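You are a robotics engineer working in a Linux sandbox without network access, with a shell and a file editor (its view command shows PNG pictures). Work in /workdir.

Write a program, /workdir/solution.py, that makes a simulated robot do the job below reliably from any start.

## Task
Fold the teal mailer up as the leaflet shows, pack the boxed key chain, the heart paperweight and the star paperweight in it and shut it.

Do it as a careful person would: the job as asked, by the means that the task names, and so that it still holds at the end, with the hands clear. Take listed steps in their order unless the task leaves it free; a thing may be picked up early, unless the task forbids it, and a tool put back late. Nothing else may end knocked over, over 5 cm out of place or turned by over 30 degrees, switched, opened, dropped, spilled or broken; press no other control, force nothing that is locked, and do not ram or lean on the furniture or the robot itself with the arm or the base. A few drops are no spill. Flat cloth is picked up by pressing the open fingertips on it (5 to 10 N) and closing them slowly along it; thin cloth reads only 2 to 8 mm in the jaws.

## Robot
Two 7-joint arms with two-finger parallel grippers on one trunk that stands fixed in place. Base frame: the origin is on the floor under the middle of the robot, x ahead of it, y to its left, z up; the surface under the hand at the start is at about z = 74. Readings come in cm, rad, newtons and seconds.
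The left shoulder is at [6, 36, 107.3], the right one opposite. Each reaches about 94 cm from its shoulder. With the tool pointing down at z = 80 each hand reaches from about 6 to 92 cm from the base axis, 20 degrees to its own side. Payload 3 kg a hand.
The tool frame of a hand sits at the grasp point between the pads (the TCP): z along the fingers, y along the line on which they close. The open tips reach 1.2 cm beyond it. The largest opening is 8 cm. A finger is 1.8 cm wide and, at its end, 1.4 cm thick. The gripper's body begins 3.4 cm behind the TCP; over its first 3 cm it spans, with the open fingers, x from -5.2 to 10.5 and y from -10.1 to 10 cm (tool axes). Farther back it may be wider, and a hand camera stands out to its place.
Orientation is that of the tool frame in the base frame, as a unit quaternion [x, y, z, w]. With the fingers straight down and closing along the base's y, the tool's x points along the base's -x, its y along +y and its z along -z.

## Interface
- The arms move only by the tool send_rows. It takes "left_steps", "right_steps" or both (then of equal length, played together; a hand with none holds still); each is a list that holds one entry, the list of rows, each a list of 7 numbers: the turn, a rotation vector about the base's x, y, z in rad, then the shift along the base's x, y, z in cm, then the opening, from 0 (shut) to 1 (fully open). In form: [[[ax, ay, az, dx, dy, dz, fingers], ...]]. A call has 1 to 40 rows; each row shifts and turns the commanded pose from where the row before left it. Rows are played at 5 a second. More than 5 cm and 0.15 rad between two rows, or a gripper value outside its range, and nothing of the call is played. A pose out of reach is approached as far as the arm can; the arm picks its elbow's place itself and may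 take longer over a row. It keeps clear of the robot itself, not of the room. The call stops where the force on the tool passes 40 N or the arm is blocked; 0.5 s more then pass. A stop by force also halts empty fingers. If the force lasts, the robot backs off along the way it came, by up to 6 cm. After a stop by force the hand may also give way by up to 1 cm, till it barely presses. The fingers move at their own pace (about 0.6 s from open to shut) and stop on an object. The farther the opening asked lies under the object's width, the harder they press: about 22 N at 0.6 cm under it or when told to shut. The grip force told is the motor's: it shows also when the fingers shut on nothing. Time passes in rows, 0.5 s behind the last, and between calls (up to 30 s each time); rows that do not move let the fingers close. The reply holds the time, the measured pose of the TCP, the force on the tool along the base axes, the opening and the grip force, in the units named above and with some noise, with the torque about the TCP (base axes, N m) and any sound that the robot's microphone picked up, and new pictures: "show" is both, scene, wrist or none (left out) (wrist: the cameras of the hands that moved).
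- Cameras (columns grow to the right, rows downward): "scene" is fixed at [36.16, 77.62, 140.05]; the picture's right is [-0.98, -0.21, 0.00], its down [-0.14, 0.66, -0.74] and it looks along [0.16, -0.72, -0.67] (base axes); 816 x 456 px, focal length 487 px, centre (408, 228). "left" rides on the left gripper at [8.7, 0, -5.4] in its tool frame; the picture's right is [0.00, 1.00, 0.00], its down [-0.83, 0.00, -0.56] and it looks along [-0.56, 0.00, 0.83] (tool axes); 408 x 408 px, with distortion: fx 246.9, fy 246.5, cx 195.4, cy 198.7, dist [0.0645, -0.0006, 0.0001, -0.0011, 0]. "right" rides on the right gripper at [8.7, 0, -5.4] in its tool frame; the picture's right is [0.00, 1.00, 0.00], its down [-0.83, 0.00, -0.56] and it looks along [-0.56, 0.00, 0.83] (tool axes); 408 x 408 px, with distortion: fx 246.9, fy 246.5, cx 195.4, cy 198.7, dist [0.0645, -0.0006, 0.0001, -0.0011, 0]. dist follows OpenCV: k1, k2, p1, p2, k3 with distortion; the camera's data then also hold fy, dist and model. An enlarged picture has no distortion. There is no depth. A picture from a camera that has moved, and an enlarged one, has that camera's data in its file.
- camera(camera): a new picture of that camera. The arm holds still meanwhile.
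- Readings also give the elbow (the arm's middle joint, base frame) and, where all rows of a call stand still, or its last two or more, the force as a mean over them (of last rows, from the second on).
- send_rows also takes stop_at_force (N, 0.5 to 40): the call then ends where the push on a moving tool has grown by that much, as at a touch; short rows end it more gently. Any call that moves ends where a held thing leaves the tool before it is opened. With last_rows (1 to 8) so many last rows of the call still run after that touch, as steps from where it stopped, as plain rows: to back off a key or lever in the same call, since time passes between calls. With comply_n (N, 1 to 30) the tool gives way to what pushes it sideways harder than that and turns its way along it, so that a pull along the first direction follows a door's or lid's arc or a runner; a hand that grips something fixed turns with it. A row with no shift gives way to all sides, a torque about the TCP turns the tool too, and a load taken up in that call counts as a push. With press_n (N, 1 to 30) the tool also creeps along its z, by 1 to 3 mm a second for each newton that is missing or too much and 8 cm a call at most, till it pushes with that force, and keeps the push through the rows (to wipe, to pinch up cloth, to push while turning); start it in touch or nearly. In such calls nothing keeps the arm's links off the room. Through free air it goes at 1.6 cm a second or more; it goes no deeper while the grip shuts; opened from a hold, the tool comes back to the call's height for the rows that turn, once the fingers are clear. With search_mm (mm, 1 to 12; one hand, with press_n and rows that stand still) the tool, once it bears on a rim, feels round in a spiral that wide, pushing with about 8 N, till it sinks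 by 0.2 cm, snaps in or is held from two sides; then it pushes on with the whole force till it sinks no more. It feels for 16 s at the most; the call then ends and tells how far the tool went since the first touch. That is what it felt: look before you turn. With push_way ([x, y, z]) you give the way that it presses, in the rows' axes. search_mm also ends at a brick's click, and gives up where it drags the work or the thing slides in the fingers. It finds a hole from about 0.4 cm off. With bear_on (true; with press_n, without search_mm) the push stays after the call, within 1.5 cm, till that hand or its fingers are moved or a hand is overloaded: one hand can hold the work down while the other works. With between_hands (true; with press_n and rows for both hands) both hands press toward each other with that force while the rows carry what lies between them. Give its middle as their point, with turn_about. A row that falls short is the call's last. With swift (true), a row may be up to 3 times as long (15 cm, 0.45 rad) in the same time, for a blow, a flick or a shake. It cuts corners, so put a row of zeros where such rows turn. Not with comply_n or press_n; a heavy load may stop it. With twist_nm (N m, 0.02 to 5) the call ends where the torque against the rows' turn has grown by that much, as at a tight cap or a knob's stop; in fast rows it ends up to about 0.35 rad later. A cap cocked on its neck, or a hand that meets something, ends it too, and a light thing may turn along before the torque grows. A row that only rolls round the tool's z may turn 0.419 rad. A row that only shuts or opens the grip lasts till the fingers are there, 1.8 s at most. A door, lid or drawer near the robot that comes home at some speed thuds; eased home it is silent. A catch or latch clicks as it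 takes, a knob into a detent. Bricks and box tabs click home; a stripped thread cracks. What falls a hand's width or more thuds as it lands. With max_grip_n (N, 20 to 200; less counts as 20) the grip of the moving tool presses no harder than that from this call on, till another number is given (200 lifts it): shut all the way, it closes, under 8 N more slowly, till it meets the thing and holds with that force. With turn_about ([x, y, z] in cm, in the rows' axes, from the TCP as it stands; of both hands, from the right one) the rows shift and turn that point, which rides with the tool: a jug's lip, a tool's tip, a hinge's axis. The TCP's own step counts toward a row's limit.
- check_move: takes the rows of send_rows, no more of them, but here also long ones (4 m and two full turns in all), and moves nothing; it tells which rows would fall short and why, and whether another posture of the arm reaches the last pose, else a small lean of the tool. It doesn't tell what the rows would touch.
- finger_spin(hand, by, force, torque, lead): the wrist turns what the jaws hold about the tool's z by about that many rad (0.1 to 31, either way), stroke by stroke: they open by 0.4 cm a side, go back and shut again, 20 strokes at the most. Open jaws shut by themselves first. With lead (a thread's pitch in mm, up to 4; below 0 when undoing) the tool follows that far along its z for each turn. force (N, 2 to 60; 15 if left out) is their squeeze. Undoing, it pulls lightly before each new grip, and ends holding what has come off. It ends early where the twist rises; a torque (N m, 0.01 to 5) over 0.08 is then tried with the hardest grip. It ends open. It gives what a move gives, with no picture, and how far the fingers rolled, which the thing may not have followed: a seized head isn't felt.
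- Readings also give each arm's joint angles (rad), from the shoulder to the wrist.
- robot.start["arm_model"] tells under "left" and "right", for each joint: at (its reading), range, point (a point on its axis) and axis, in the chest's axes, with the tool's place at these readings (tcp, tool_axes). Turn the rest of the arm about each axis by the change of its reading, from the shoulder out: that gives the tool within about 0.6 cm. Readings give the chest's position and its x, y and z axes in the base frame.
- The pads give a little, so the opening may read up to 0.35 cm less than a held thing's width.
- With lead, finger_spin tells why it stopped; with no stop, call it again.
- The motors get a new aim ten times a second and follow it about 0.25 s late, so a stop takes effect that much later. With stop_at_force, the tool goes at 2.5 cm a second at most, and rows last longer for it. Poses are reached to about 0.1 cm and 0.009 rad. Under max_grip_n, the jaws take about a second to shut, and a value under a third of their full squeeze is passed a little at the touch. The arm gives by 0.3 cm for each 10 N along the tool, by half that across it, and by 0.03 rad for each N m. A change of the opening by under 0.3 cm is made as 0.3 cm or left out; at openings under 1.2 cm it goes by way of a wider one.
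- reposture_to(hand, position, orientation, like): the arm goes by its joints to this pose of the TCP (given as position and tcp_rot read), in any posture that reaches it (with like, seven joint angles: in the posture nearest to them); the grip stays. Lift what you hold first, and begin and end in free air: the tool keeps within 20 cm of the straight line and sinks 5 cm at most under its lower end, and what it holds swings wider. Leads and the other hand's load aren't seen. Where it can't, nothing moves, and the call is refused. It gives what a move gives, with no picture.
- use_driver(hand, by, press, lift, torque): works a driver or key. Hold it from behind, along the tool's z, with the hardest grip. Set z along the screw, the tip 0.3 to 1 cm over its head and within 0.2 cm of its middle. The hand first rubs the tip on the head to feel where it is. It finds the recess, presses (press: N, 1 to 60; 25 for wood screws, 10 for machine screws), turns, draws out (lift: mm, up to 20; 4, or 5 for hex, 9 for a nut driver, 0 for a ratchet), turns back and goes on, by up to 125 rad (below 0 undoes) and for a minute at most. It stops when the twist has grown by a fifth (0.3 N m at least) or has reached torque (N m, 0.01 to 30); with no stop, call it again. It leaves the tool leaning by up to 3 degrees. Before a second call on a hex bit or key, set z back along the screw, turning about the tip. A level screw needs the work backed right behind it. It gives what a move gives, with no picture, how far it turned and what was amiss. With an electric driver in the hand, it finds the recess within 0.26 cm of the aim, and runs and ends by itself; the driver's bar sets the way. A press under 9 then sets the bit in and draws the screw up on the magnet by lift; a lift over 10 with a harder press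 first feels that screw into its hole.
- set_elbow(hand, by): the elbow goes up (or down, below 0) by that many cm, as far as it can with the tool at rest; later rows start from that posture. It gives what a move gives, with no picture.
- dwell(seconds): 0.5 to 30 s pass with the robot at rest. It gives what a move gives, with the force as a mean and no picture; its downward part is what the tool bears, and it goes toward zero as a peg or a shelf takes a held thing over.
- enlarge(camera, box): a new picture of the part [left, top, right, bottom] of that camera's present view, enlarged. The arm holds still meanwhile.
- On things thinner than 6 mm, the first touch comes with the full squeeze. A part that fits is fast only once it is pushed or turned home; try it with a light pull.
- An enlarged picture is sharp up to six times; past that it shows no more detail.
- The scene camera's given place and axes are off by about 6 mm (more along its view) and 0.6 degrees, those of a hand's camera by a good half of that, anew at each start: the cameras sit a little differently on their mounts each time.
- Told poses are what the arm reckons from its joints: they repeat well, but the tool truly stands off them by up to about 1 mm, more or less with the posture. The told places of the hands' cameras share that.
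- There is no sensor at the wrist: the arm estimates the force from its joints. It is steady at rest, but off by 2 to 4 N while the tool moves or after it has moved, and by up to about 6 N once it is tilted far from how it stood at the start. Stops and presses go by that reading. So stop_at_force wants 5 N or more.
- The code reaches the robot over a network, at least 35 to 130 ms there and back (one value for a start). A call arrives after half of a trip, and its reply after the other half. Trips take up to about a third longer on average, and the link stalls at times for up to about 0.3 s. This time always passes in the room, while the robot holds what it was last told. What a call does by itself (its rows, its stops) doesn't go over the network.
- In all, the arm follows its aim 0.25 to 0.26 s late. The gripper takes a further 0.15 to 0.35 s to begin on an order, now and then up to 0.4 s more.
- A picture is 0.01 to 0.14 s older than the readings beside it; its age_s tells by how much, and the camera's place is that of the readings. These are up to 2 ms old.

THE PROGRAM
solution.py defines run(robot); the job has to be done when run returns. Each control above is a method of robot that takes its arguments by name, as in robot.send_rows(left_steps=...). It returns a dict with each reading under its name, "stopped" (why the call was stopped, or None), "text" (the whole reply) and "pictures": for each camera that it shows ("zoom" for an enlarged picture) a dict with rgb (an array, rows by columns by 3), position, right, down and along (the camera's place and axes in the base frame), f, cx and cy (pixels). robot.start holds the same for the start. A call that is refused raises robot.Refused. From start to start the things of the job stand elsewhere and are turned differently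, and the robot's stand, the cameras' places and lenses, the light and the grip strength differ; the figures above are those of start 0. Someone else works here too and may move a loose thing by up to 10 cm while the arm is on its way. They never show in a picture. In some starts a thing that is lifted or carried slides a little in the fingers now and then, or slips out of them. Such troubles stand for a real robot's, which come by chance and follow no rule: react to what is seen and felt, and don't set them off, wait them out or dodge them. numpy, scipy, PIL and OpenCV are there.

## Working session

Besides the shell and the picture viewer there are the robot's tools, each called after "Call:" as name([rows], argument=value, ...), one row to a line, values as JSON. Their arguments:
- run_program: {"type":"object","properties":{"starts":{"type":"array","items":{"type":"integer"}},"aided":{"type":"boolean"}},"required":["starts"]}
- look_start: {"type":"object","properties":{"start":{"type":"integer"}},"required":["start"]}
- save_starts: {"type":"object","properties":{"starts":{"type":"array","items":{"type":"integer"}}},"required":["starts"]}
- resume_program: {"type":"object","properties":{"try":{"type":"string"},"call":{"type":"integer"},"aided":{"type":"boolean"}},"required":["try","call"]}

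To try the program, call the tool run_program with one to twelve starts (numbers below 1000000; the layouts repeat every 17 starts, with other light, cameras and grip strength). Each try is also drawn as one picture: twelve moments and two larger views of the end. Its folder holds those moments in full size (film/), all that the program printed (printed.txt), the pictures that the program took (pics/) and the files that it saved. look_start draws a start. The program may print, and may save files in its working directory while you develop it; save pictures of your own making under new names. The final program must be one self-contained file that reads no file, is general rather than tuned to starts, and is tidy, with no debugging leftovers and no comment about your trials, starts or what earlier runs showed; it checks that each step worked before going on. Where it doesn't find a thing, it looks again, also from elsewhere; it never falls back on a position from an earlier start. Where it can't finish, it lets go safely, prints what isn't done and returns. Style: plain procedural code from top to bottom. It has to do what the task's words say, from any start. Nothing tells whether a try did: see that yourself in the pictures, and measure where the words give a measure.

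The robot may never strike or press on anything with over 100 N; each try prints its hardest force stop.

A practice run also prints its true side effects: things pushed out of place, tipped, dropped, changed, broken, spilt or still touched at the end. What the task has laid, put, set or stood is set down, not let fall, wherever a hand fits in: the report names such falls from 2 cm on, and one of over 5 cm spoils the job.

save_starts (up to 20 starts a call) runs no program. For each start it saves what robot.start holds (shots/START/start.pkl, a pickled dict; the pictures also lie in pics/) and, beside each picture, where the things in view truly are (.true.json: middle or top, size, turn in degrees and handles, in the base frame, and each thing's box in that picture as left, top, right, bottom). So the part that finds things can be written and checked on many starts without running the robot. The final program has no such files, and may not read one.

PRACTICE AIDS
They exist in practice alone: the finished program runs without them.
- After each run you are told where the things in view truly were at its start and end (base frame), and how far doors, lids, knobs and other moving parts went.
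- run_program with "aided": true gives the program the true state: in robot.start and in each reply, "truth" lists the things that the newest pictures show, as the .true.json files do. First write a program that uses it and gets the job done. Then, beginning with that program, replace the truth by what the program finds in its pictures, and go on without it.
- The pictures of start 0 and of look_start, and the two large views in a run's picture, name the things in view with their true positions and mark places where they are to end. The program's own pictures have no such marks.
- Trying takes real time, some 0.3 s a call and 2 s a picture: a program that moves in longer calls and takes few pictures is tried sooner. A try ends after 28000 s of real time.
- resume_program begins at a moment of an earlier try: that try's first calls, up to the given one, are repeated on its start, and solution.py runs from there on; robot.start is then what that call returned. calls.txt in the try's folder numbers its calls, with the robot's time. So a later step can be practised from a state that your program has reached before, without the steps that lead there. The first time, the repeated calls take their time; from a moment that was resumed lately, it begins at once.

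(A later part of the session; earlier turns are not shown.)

Call:
run_program(starts=[20,21,23,25,26,31], aided=true)

```text
start 20: the program ran to its end; ended at 278 s after 160 calls; force stops 0; side effects: mailer front is still touched; mailer back is still touched; mailer left back ear is still touched; picture: runs/051_start20/film.png
truly, at the start (base frame, cm): teal mailer middle [58.3, 14.6, 74.1], turned -5.0 degrees; boxed key chain middle [39.7, -19.4, 74.8], turned -108.0 degrees; teal mailer inside top [58.3, 15.0, 74.3], turned -5.0 degrees; heart paperweight middle [44.6, -5.2, 74.8], turned -130.0 degrees; star paperweight middle [56.8, -10.5, 74.8], turned 30.0 degrees; teal mailer left outer wall middle [44.9, 15.7, 74.1], turned to 0.0 degrees (shut 90.0, open 0.0); teal mailer left back ear middle [46.9, 25.3, 74.1], turned to 0.0 degrees (shut 90.0, open 0.0); teal mailer back wall middle [59.1, 24.4, 74.1], turned to -0.0 degrees (shut 90.0, open 0.0); teal mailer left wall top middle [40.9, 16.1, 74.1], turned to 0.0 degrees (shut 90.0, open 0.0); teal mailer left front ear middle [45.3, 6.0, 74.1], turned to -0.0 degrees (shut 90.0, open 0.0); teal mailer left inner wall middle [37.0, 16.4, 74.1], turned to 0.0 degrees (shut 90.0, open 0.0); teal mailer front wall middle [57.5, 4.8, 74.1], turned to 0.0 degrees (shut 90.0, open 0.0); teal mailer left lid wing middle [48.6, 34.9, 74.1], turned to 0.0 degrees (shut 90.0, open 0.0); teal mailer lid middle [60.0, 34.0, 74.1], turned to -0.0 degrees (shut 90.0, open 0.0); teal mailer right back ear middle [71.3, 23.2, 74.1], turned to 0.0 degrees (shut 90.0, open 0.0); teal mailer right outer wall middle [71.8, 13.4, 74.1], turned to 0.0 degrees (shut 90.0, open 0.0)
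truly, at the end (base frame, cm): teal mailer middle [48.9, 8.8, 74.1], turned -97.0 degrees; teal mailer inside top [49.3, 8.8, 74.3], turned -97.0 degrees; teal mailer left back ear middle [53.9, 19.1, 77.7], turned to 62.3 degrees (shut 90.0, open 0.0); teal mailer right front ear middle [39.7, -1.9, 77.6], turned to -36.0 degrees (shut 90.0, open 0.0); teal mailer front wall middle [42.7, 9.6, 77.8], turned to 87.6 degrees (shut 90.0, open 0.0); teal mailer left outer wall middle [50.5, 22.2, 74.2], turned to 0.1 degrees (shut 90.0, open 0.0); teal mailer left front ear middle [46.5, 18.6, 77.8], turned to 91.4 degrees (shut 90.0, open 0.0); teal mailer left wall top middle [51.0, 26.2, 74.2], turned to 0.0 degrees (shut 90.0, open 0.0); teal mailer back wall middle [55.0, 8.1, 77.8], turned to 89.9 degrees (shut 90.0, open 0.0); teal mailer left lid wing middle [60.0, 18.5, 86.5], turned to 36.5 degrees (shut 90.0, open 0.0); teal mailer right outer wall middle [47.3, -4.6, 74.2], turned to 0.2 degrees (shut 90.0, open 0.0); teal mailer left inner wall middle [51.5, 30.1, 74.2], turned to -0.0 degrees (shut 90.0, open 0.0); teal mailer lid middle [59.7, 7.6, 85.2], turned to -51.4 degrees (shut 90.0, open 0.0); teal mailer right back ear middle [53.6, -4.1, 77.7], turned to -1.1 degrees (shut 90.0, open 0.0); teal mailer right wall top middle [46.9, -8.5, 74.2], turned to 0.4 degrees (shut 90.0, open 0.0); teal mailer right inner wall middle [46.4, -12.4, 74.2], turned to 0.4 degrees (shut 90.0, open 0.0)
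truly, parts that move: teal mailer left outer wall turns from 90 (shut) to 0 (open) degrees: 0 at the start, -0.3 to 0.6 on the way, 0.1 at the end; teal mailer left back ear turns from 90 (shut) to 0 (open) degrees: 0 at the start, -1.1 to 62.3 on the way, 62.3 at the end; teal mailer back wall turns from 90 (shut) to 0 (open) degrees: -0 at the start, -0.6 to 135.1 on the way, 89.9 at the end; teal mailer left wall top turns from 90 (shut) to 0 (open) degrees: 0 at the start, 0 to 0 on the way, 0 at the end; teal mailer left front ear turns from 90 (shut) to 0 (open) degrees: -0 at the start, -70 to 163.3 on the way, 91.4 at the end; teal mailer left inner wall turns from 90 (shut) to 0 (open) degrees: 0 at the start, 0 to 0 on the way, -0 at the end; teal mailer front wall turns from 90 (shut) to 0 (open) degrees: 0 at the start, 0 to 160.1 on the way, 87.6 at the end; teal mailer left lid wing turns from 90 (shut) to 0 (open) degrees: 0 at the start, 0 to 66 on the way, 36.5 at the end
#159 not done: the back wall and its ear are not in the jaws

start 21: the program ran to its end; ended at 211 s after 122 calls; force stops 0; side effects: mailer front is still touched; mailer left dust is still touched; picture: runs/051_start21/film.png
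truly, at the start (base frame, cm): teal mailer middle [49.0, 21.5, 74.1], turned -158.0 degrees; boxed key chain middle [41.4, -21.9, 74.8], turned -139.0 degrees; teal mailer inside top [49.1, 21.2, 74.3], turned -158.0 degrees; heart paperweight middle [57.6, -22.0, 74.8], turned 151.0 degrees; star paperweight middle [64.3, -14.3, 74.8], turned 165.0 degrees; teal mailer front wall middle [45.4, 30.6, 74.1], turned to 0.0 degrees (shut 90.0, open 0.0); teal mailer left front ear middle [56.8, 35.0, 74.1], turned to -0.0 degrees (shut 90.0, open 0.0); teal mailer left outer wall middle [61.5, 26.5, 74.1], turned to 0.0 degrees (shut 90.0, open 0.0); teal mailer right front ear middle [34.0, 26.0, 74.1], turned to -0.0 degrees (shut 90.0, open 0.0); teal mailer back wall middle [52.6, 12.4, 74.1], turned to -0.0 degrees (shut 90.0, open 0.0); teal mailer right outer wall middle [36.4, 16.6, 74.1], turned to -0.0 degrees (shut 90.0, open 0.0); blue t-shirt middle [76.3, -41.1, 76.2], its own corners (two of the hem, then the upper outer ends) [[75.7, -38.0, 74.1], [73.8, -40.3, 74.2], [79.0, -46.1, 74.1], [67.6, -39.5, 74.6]], the middle of its top edge [84.3, -39.8, 75.2], 25% lying open; teal mailer left wall top middle [65.2, 28.0, 74.1], turned to 0.0 degrees (shut 90.0, open 0.0); teal mailer left back ear middle [63.9, 17.1, 74.1], turned to 0.0 degrees (shut 90.0, open 0.0); teal mailer right wall top middle [32.7, 15.1, 74.1], turned to 0.0 degrees (shut 90.0, open 0.0); teal mailer right back ear middle [41.1, 8.0, 74.1], turned to 0.0 degrees (shut 90.0, open 0.0)
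truly, at the end (base frame, cm): teal mailer middle [43.4, 10.0, 74.4], turned -91.0 degrees; teal mailer inside top [43.8, 10.0, 74.5], turned -91.0 degrees; heart paperweight middle [44.1, -36.0, 74.8], turned -179.0 degrees; teal mailer left lid wing middle [63.0, 20.0, 77.2], turned to 49.4 degrees (shut 90.0, open 0.0); teal mailer front wall middle [37.1, 10.1, 77.8], turned to 88.6 degrees (shut 90.0, open 0.0); teal mailer left front ear middle [35.8, 21.9, 77.6], turned to -34.3 degrees (shut 90.0, open 0.0); teal mailer left back ear middle [53.3, 22.0, 74.7], turned to 0.3 degrees (shut 90.0, open 0.0); teal mailer left outer wall middle [43.7, 23.5, 74.4], turned to 0.2 degrees (shut 90.0, open 0.0); teal mailer lid middle [62.8, 9.5, 75.1], turned to -0.5 degrees (shut 90.0, open 0.0); teal mailer tuck flap middle [72.1, 9.3, 75.6], turned to 1.2 degrees (shut 90.0, open 0.0); teal mailer left wall top middle [43.8, 27.5, 74.4], turned to 0.1 degrees (shut 90.0, open 0.0); teal mailer right front ear middle [35.2, -1.6, 77.6], turned to -34.3 degrees (shut 90.0, open 0.0); teal mailer back wall middle [53.2, 9.8, 74.7], turned to 0.8 degrees (shut 90.0, open 0.0); teal mailer left inner wall middle [43.9, 31.4, 74.4], turned to 0.1 degrees (shut 90.0, open 0.0); teal mailer right outer wall middle [43.1, -3.5, 74.4], turned to 0.7 degrees (shut 90.0, open 0.0); teal mailer right wall top middle [43.0, -7.5, 74.5], turned to 0.5 degrees (shut 90.0, open 0.0)
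truly, parts that move: teal mailer front wall turns from 90 (shut) to 0 (open) degrees: 0 at the start, 0 to 159.7 on the way, 88.6 at the end; teal mailer left front ear turns from 90 (shut) to 0 (open) degrees: -0 at the start, -68.6 to -0 on the way, -34.3 at the end; teal mailer left outer wall turns from 90 (shut) to 0 (open) degrees: 0 at the start, -0.7 to 0.2 on the way, 0.2 at the end; teal mailer right front ear turns from 90 (shut) to 0 (open) degrees: -0 at the start, -68.6 to 1.3 on the way, -34.3 at the end; teal mailer back wall turns from 90 (shut) to 0 (open) degrees: -0 at the start, -0.7 to 3.7 on the way, 0.8 at the end; teal mailer right outer wall turns from 90 (shut) to 0 (open) degrees: -0 at the start, -0 to 1.8 on the way, 0.7 at the end; teal mailer left wall top turns from 90 (shut) to 0 (open) degrees: 0 at the start, 0 to 0.1 on the way, 0.1 at the end; teal mailer left back ear turns from 90 (shut) to 0 (open) degrees: 0 at the start, 0 to 0.4 on the way, 0.3 at the end
#121 not done: the mailer is not as expected

start 23: the program ran to its end; ended at 217 s after 125 calls; force stops 0; side effects: mailer front is still touched; mailer left dust is still touched; picture: runs/051_start23/film.png
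truly, at the start (base frame, cm): teal mailer middle [57.3, -5.0, 74.1], turned 26.0 degrees; boxed key chain middle [41.7, -26.7, 74.8], turned 171.0 degrees; teal mailer inside top [57.1, -4.6, 74.3], turned 26.0 degrees; heart paperweight middle [37.4, -42.0, 74.8], turned -122.0 degrees; star paperweight middle [56.9, -31.2, 74.8], turned 171.0 degrees; teal mailer back wall middle [52.9, 3.8, 74.1], turned to -0.0 degrees (shut 90.0, open 0.0); teal mailer lid middle [48.6, 12.4, 74.1], turned to -0.0 degrees (shut 90.0, open 0.0); teal mailer left lid wing middle [38.4, 7.3, 74.1], turned to 0.0 degrees (shut 90.0, open 0.0); teal mailer left back ear middle [42.0, -1.8, 74.1], turned to 0.0 degrees (shut 90.0, open 0.0); teal mailer tuck flap middle [44.5, 20.7, 74.1], turned to -0.0 degrees (shut 90.0, open 0.0); teal mailer right lid wing middle [58.8, 17.5, 74.1], turned to 0.0 degrees (shut 90.0, open 0.0); teal mailer right back ear middle [63.9, 9.1, 74.1], turned to 0.0 degrees (shut 90.0, open 0.0); teal mailer left outer wall middle [45.2, -11.0, 74.1], turned to 0.0 degrees (shut 90.0, open 0.0); teal mailer left wall top middle [41.6, -12.8, 74.1], turned to 0.0 degrees (shut 90.0, open 0.0); teal mailer right outer wall middle [69.3, 1.0, 74.1], turned to 0.0 degrees (shut 90.0, open 0.0); teal mailer left inner wall middle [38.1, -14.5, 74.1], turned to 0.0 degrees (shut 90.0, open 0.0)
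truly, at the end (base frame, cm): teal mailer middle [44.0, 9.3, 74.3], turned -90.0 degrees; teal mailer inside top [44.4, 9.3, 74.4], turned -90.0 degrees; heart paperweight middle [37.4, -42.0, 74.8], turned -122.0 degrees; star paperweight middle [44.1, -56.0, 74.8], turned -178.0 degrees; teal mailer left lid wing middle [63.3, 19.7, 77.2], turned to 50.2 degrees (shut 90.0, open 0.0); teal mailer front wall middle [37.7, 9.3, 77.8], turned to 87.8 degrees (shut 90.0, open 0.0); teal mailer left front ear middle [36.2, 21.1, 77.6], turned to -33.8 degrees (shut 90.0, open 0.0); teal mailer left back ear middle [53.7, 21.6, 74.6], turned to 0.3 degrees (shut 90.0, open 0.0); teal mailer lid middle [63.5, 9.3, 75.1], turned to 1.7 degrees (shut 90.0, open 0.0); teal mailer left outer wall middle [44.1, 22.8, 74.3], turned to 0.1 degrees (shut 90.0, open 0.0); teal mailer tuck flap middle [72.7, 9.3, 75.8], turned to 0.4 degrees (shut 90.0, open 0.0); teal mailer left wall top middle [44.1, 26.8, 74.3], turned to -0.0 degrees (shut 90.0, open 0.0); teal mailer back wall middle [53.9, 9.3, 74.6], turned to 1.1 degrees (shut 90.0, open 0.0); teal mailer left inner wall middle [44.1, 30.7, 74.3], turned to 0.0 degrees (shut 90.0, open 0.0); teal mailer right outer wall middle [44.0, -4.2, 74.3], turned to 0.4 degrees (shut 90.0, open 0.0); teal mailer right lid wing middle [63.5, -2.1, 75.2], turned to 1.2 degrees (shut 90.0, open 0.0)
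truly, parts that move: teal mailer back wall turns from 90 (shut) to 0 (open) degrees: -0 at the start, -0.6 to 3.5 on the way, 1.1 at the end; teal mailer lid turns from 90 (shut) to 0 (open) degrees: -0 at the start, -2.7 to 3.5 on the way, 1.7 at the end; teal mailer left lid wing turns from 90 (shut) to 0 (open) degrees: 0 at the start, 0 to 64.9 on the way, 50.2 at the end; teal mailer left back ear turns from 90 (shut) to 0 (open) degrees: 0 at the start, 0 to 0.3 on the way, 0.3 at the end; teal mailer tuck flap turns from 90 (shut) to 0 (open) degrees: -0 at the start, -0 to 0.4 on the way, 0.4 at the end; teal mailer right lid wing turns from 90 (shut) to 0 (open) degrees: 0 at the start, 0 to 1.4 on the way, 1.2 at the end; teal mailer right back ear turns from 90 (shut) to 0 (open) degrees: 0 at the start, 0 to 1.5 on the way, 1.1 at the end; teal mailer left outer wall turns from 90 (shut) to 0 (open) degrees: 0 at the start, -0.4 to 0.1 on the way, 0.1 at the end
#124 not done: the mailer is not as expected

start 25: the program ran to its end; ended at 193 s after 110 calls; force stops 0; side effects: mailer front is still touched; mailer left dust is still touched; picture: runs/051_start25/film.png
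truly, at the start (base frame, cm): teal mailer middle [48.9, 12.3, 74.1], turned -33.0 degrees; boxed key chain middle [29.9, 1.9, 74.8], turned 104.0 degrees; teal mailer inside top [49.1, 12.6, 74.3], turned -33.0 degrees; heart paperweight middle [47.1, -15.8, 74.8], turned 2.0 degrees; star paperweight middle [37.9, -9.2, 74.8], turned 69.0 degrees; teal mailer lid middle [59.5, 28.6, 74.1], turned to -0.0 degrees (shut 90.0, open 0.0); teal mailer back wall middle [54.2, 20.5, 74.1], turned to -0.0 degrees (shut 90.0, open 0.0); teal mailer left lid wing middle [49.9, 34.8, 74.1], turned to 0.0 degrees (shut 90.0, open 0.0); teal mailer tuck flap middle [64.5, 36.4, 74.1], turned to -0.0 degrees (shut 90.0, open 0.0); teal mailer right lid wing middle [69.1, 22.4, 74.1], turned to 0.0 degrees (shut 90.0, open 0.0); teal mailer left back ear middle [43.9, 27.0, 74.1], turned to 0.0 degrees (shut 90.0, open 0.0); teal mailer right back ear middle [64.5, 13.7, 74.1], turned to 0.0 degrees (shut 90.0, open 0.0); teal mailer left outer wall middle [37.6, 19.6, 74.1], turned to 0.0 degrees (shut 90.0, open 0.0); teal mailer right outer wall middle [60.3, 4.9, 74.1], turned to 0.0 degrees (shut 90.0, open 0.0); blue t-shirt middle [71.3, -41.1, 76.2], its own corners (two of the hem, then the upper outer ends) [[70.7, -38.0, 74.1], [68.8, -40.3, 74.2], [74.0, -46.1, 74.1], [62.6, -39.5, 74.6]], the middle of its top edge [79.3, -39.8, 75.2], 25% lying open; teal mailer left wall top middle [34.2, 21.8, 74.1], turned to 0.0 degrees (shut 90.0, open 0.0)
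truly, at the end (base frame, cm): teal mailer middle [45.9, 9.5, 74.3], turned -90.0 degrees; teal mailer inside top [46.3, 9.5, 74.5], turned -90.0 degrees; teal mailer left lid wing middle [65.2, 20.0, 77.2], turned to 50.6 degrees (shut 90.0, open 0.0); teal mailer front wall middle [39.5, 9.5, 77.8], turned to 88.5 degrees (shut 90.0, open 0.0); teal mailer left front ear middle [37.8, 21.2, 77.6], turned to -37.5 degrees (shut 90.0, open 0.0); teal mailer left back ear middle [55.5, 21.8, 74.7], turned to 0.4 degrees (shut 90.0, open 0.0); teal mailer lid middle [65.3, 9.5, 75.1], turned to -0.1 degrees (shut 90.0, open 0.0); teal mailer left outer wall middle [45.9, 23.0, 74.4], turned to 0.1 degrees (shut 90.0, open 0.0); teal mailer tuck flap middle [74.6, 9.5, 75.5], turned to 0.4 degrees (shut 90.0, open 0.0); teal mailer right front ear middle [37.8, -2.2, 77.6], turned to -37.5 degrees (shut 90.0, open 0.0); teal mailer left wall top middle [45.9, 27.0, 74.4], turned to 0.2 degrees (shut 90.0, open 0.0); teal mailer back wall middle [55.7, 9.5, 74.7], turned to 0.7 degrees (shut 90.0, open 0.0); teal mailer left inner wall middle [45.9, 30.9, 74.4], turned to 0.1 degrees (shut 90.0, open 0.0); teal mailer right back ear middle [55.5, -2.7, 74.7], turned to 1.1 degrees (shut 90.0, open 0.0); teal mailer right lid wing middle [65.3, -1.9, 75.2], turned to 1.1 degrees (shut 90.0, open 0.0); mailer leaflet middle [90.6, 26.7, 87.3], turned -98.0 degrees
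truly, parts that move: teal mailer lid turns from 90 (shut) to 0 (open) degrees: -0 at the start, -2.7 to 3 on the way, -0.1 at the end; teal mailer back wall turns from 90 (shut) to 0 (open) degrees: -0 at the start, -0.6 to 3.4 on the way, 0.7 at the end; teal mailer left lid wing turns from 90 (shut) to 0 (open) degrees: 0 at the start, 0 to 64.7 on the way, 50.6 at the end; teal mailer tuck flap turns from 90 (shut) to 0 (open) degrees: -0 at the start, -0 to 0.7 on the way, 0.4 at the end; teal mailer right lid wing turns from 90 (shut) to 0 (open) degrees: 0 at the start, 0 to 2 on the way, 1.1 at the end; teal mailer left back ear turns from 90 (shut) to 0 (open) degrees: 0 at the start, 0 to 0.4 on the way, 0.4 at the end; teal mailer right back ear turns from 90 (shut) to 0 (open) degrees: 0 at the start, 0 to 1.7 on the way, 1.1 at the end; teal mailer left outer wall turns from 90 (shut) to 0 (open) degrees: 0 at the start, -0.5 to 0.1 on the way, 0.1 at the end
#109 not done: the mailer is not as expected

start 26: the program ran to its end; ended at 225 s after 131 calls; force stops 0; side effects: mailer front is still touched; mailer left dust is still touched; picture: runs/051_start26/film.png
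truly, at the start (base frame, cm): teal mailer middle [56.5, 16.8, 74.1], turned 1.0 degrees; boxed key chain middle [43.6, -11.7, 74.8], turned -73.0 degrees; teal mailer inside top [56.5, 17.2, 74.3], turned 1.0 degrees; heart paperweight middle [42.2, -21.9, 74.8], turned 13.0 degrees; star paperweight middle [63.8, -19.8, 74.8], turned 103.0 degrees; teal mailer right back ear middle [68.7, 26.6, 74.1], turned to 0.0 degrees (shut 90.0, open 0.0); teal mailer right outer wall middle [70.0, 16.9, 74.1], turned to 0.0 degrees (shut 90.0, open 0.0); teal mailer back wall middle [56.4, 26.6, 74.1], turned to -0.0 degrees (shut 90.0, open 0.0); teal mailer right wall top middle [74.0, 17.0, 74.1], turned to 0.0 degrees (shut 90.0, open 0.0); teal mailer right inner wall middle [77.9, 17.0, 74.1], turned to 0.0 degrees (shut 90.0, open 0.0); teal mailer right front ear middle [68.9, 7.3, 74.1], turned to -0.0 degrees (shut 90.0, open 0.0); teal mailer right lid wing middle [67.7, 36.4, 74.1], turned to 0.0 degrees (shut 90.0, open 0.0); teal mailer front wall middle [56.6, 7.0, 74.1], turned to 0.0 degrees (shut 90.0, open 0.0); teal mailer lid middle [56.3, 36.2, 74.1], turned to -0.0 degrees (shut 90.0, open 0.0); teal mailer left back ear middle [44.1, 26.3, 74.1], turned to 0.0 degrees (shut 90.0, open 0.0); teal mailer left outer wall middle [43.0, 16.7, 74.1], turned to 0.0 degrees (shut 90.0, open 0.0)
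truly, at the end (base frame, cm): teal mailer middle [47.1, 9.9, 74.3], turned -90.0 degrees; teal mailer inside top [47.5, 9.9, 74.5], turned -90.0 degrees; teal mailer left lid wing middle [66.5, 20.2, 77.2], turned to 53.7 degrees (shut 90.0, open 0.0); teal mailer front wall middle [40.8, 9.9, 77.8], turned to 87.8 degrees (shut 90.0, open 0.0); teal mailer left front ear middle [39.2, 21.7, 77.6], turned to -34.1 degrees (shut 90.0, open 0.0); teal mailer left back ear middle [56.8, 22.1, 74.6], turned to 0.3 degrees (shut 90.0, open 0.0); teal mailer lid middle [66.6, 9.8, 74.9], turned to 0.0 degrees (shut 90.0, open 0.0); teal mailer left outer wall middle [47.2, 23.4, 74.3], turned to 0.1 degrees (shut 90.0, open 0.0); teal mailer tuck flap middle [75.8, 9.8, 75.3], turned to 0.6 degrees (shut 90.0, open 0.0); teal mailer back wall middle [57.0, 9.9, 74.6], turned to 0.7 degrees (shut 90.0, open 0.0); teal mailer left wall top middle [47.2, 27.4, 74.3], turned to 0.1 degrees (shut 90.0, open 0.0); teal mailer left inner wall middle [47.2, 31.3, 74.3], turned to 0.1 degrees (shut 90.0, open 0.0); teal mailer right back ear middle [56.8, -2.4, 74.6], turned to 1.1 degrees (shut 90.0, open 0.0); teal mailer right lid wing middle [66.6, -1.6, 75.0], turned to 1.1 degrees (shut 90.0, open 0.0); mailer leaflet middle [95.7, 19.6, 87.3], turned -90.0 degrees
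truly, parts that move: teal mailer right back ear turns from 90 (shut) to 0 (open) degrees: 0 at the start, 0 to 1.7 on the way, 1.1 at the end; teal mailer right outer wall turns from 90 (shut) to 0 (open) degrees: 0 at the start, 0 to 1.7 on the way, 0.7 at the end; teal mailer back wall turns from 90 (shut) to 0 (open) degrees: -0 at the start, -0.6 to 3.7 on the way, 0.7 at the end; teal mailer right wall top turns from 90 (shut) to 0 (open) degrees: 0 at the start, -0.1 to 0.9 on the way, 0.5 at the end; teal mailer right inner wall turns from 90 (shut) to 0 (open) degrees: 0 at the start, 0 to 0.1 on the way, 0.1 at the end; teal mailer right front ear turns from 90 (shut) to 0 (open) degrees: -0 at the start, -68.1 to 1.3 on the way, -34.1 at the end; teal mailer right lid wing turns from 90 (shut) to 0 (open) degrees: 0 at the start, 0 to 2 on the way, 1.1 at the end; teal mailer front wall turns from 90 (shut) to 0 (open) degrees: 0 at the start, 0 to 159.5 on the way, 87.8 at the end
#130 not done: the mailer is not as expected

start 31: the program ran to its end; ended at 194 s after 119 calls; force stops 0; side effects: mailer front is still touched; picture: runs/051_start31/film.png
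truly, at the start (base frame, cm): teal mailer middle [38.9, 12.0, 74.1], turned -71.0 degrees; boxed key chain middle [35.0, -32.3, 74.8], turned -97.0 degrees; teal mailer inside top [39.3, 12.2, 74.3], turned -71.0 degrees; heart paperweight middle [55.3, -22.2, 74.8], turned -12.0 degrees; star paperweight middle [46.9, -18.8, 74.8], turned 95.0 degrees; mailer leaflet middle [86.0, 15.7, 87.3], turned -94.0 degrees; teal mailer tuck flap middle [66.0, 21.3, 74.1], turned to -0.0 degrees (shut 90.0, open 0.0); teal mailer lid middle [57.3, 18.3, 74.1], turned to -0.0 degrees (shut 90.0, open 0.0); teal mailer right lid wing middle [61.0, 7.5, 74.1], turned to 0.0 degrees (shut 90.0, open 0.0); teal mailer left lid wing middle [53.6, 29.2, 74.1], turned to 0.0 degrees (shut 90.0, open 0.0); teal mailer back wall middle [48.2, 15.2, 74.1], turned to -0.0 degrees (shut 90.0, open 0.0); teal mailer right back ear middle [52.0, 3.6, 74.1], turned to 0.0 degrees (shut 90.0, open 0.0); blue t-shirt middle [71.3, -56.1, 76.2], its own corners (two of the hem, then the upper outer ends) [[70.7, -53.0, 74.1], [68.8, -55.3, 74.2], [74.0, -61.1, 74.1], [62.6, -54.5, 74.6]], the middle of its top edge [79.3, -54.8, 75.2], 25% lying open; teal mailer right inner wall middle [45.8, -8.2, 74.1], turned to 0.0 degrees (shut 90.0, open 0.0); teal mailer left back ear middle [44.1, 26.8, 74.1], turned to 0.0 degrees (shut 90.0, open 0.0); teal mailer right wall top middle [44.6, -4.5, 74.1], turned to 0.0 degrees (shut 90.0, open 0.0)
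truly, at the end (base frame, cm): teal mailer middle [40.6, 9.9, 74.2], turned -90.0 degrees; teal mailer inside top [41.0, 9.9, 74.3], turned -90.0 degrees; teal mailer front wall middle [34.3, 10.0, 77.8], turned to 87.8 degrees (shut 90.0, open 0.0); teal mailer left front ear middle [32.9, 21.8, 77.6], turned to -33.1 degrees (shut 90.0, open 0.0); teal mailer left outer wall middle [40.7, 23.4, 74.2], turned to 0.5 degrees (shut 90.0, open 0.0); teal mailer left wall top middle [40.7, 27.4, 74.2], turned to 0.0 degrees (shut 90.0, open 0.0); teal mailer back wall middle [49.9, 9.9, 76.2], turned to 33.1 degrees (shut 90.0, open 0.0); teal mailer left back ear middle [49.7, 22.2, 76.1], turned to 0.7 degrees (shut 90.0, open 0.0); teal mailer left inner wall middle [40.7, 31.4, 74.2], turned to -0.0 degrees (shut 90.0, open 0.0); teal mailer right back ear middle [49.7, -2.3, 76.1], turned to 1.1 degrees (shut 90.0, open 0.0); teal mailer left lid wing middle [56.1, 20.8, 83.5], turned to 36.9 degrees (shut 90.0, open 0.0); teal mailer lid middle [57.2, 9.9, 82.3], turned to 10.5 degrees (shut 90.0, open 0.0); teal mailer right lid wing middle [57.2, -1.5, 82.3], turned to 1.2 degrees (shut 90.0, open 0.0); teal mailer tuck flap middle [63.9, 9.9, 88.7], turned to 0.7 degrees (shut 90.0, open 0.0)
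truly, parts that move: teal mailer tuck flap turns from 90 (shut) to 0 (open) degrees: -0 at the start, -0 to 0.8 on the way, 0.7 at the end; teal mailer lid turns from 90 (shut) to 0 (open) degrees: -0 at the start, -17.3 to 35.9 on the way, 10.5 at the end; teal mailer right lid wing turns from 90 (shut) to 0 (open) degrees: 0 at the start, 0 to 1.2 on the way, 1.2 at the end; teal mailer left lid wing turns from 90 (shut) to 0 (open) degrees: 0 at the start, 0 to 65.9 on the way, 36.9 at the end; teal mailer back wall turns from 90 (shut) to 0 (open) degrees: -0 at the start, -0.7 to 81.4 on the way, 33.1 at the end; teal mailer right back ear turns from 90 (shut) to 0 (open) degrees: 0 at the start, 0 to 1.2 on the way, 1.1 at the end; teal mailer right inner wall turns from 90 (shut) to 0 (open) degrees: 0 at the start, 0 to 0.6 on the way, 0.6 at the end; teal mailer left back ear turns from 90 (shut) to 0 (open) degrees: 0 at the start, 0 to 0.9 on the way, 0.7 at the end
#33 trying again, as the heart paperweight is not in the jaws
#118 not done: the back wall does not stay up
```

```bash
cd /workdir; ls dev/v2; wc -l dev/v2/*.py; ls runs | tail -20
```

```text
a_core.py
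b_see.py
build.sh
c_look.py
d_walls.py
e_sides.py
f_lid.py
g_run.py
z_dev.py
  188 dev/v2/a_core.py
  170 dev/v2/b_see.py
  188 dev/v2/c_look.py
  198 dev/v2/d_walls.py
  117 dev/v2/e_sides.py
  128 dev/v2/f_lid.py
   16 dev/v2/g_run.py
   66 dev/v2/z_dev.py
 1071 total
043_start16
044_start16
045_start16
046_start16
047_start16
048_start16
049_start20
049_start21
049_start25
049_start31
050_start20
050_start21
050_start25
050_start31
051_start20
051_start21
051_start23
051_start25
051_start26
051_start31
```

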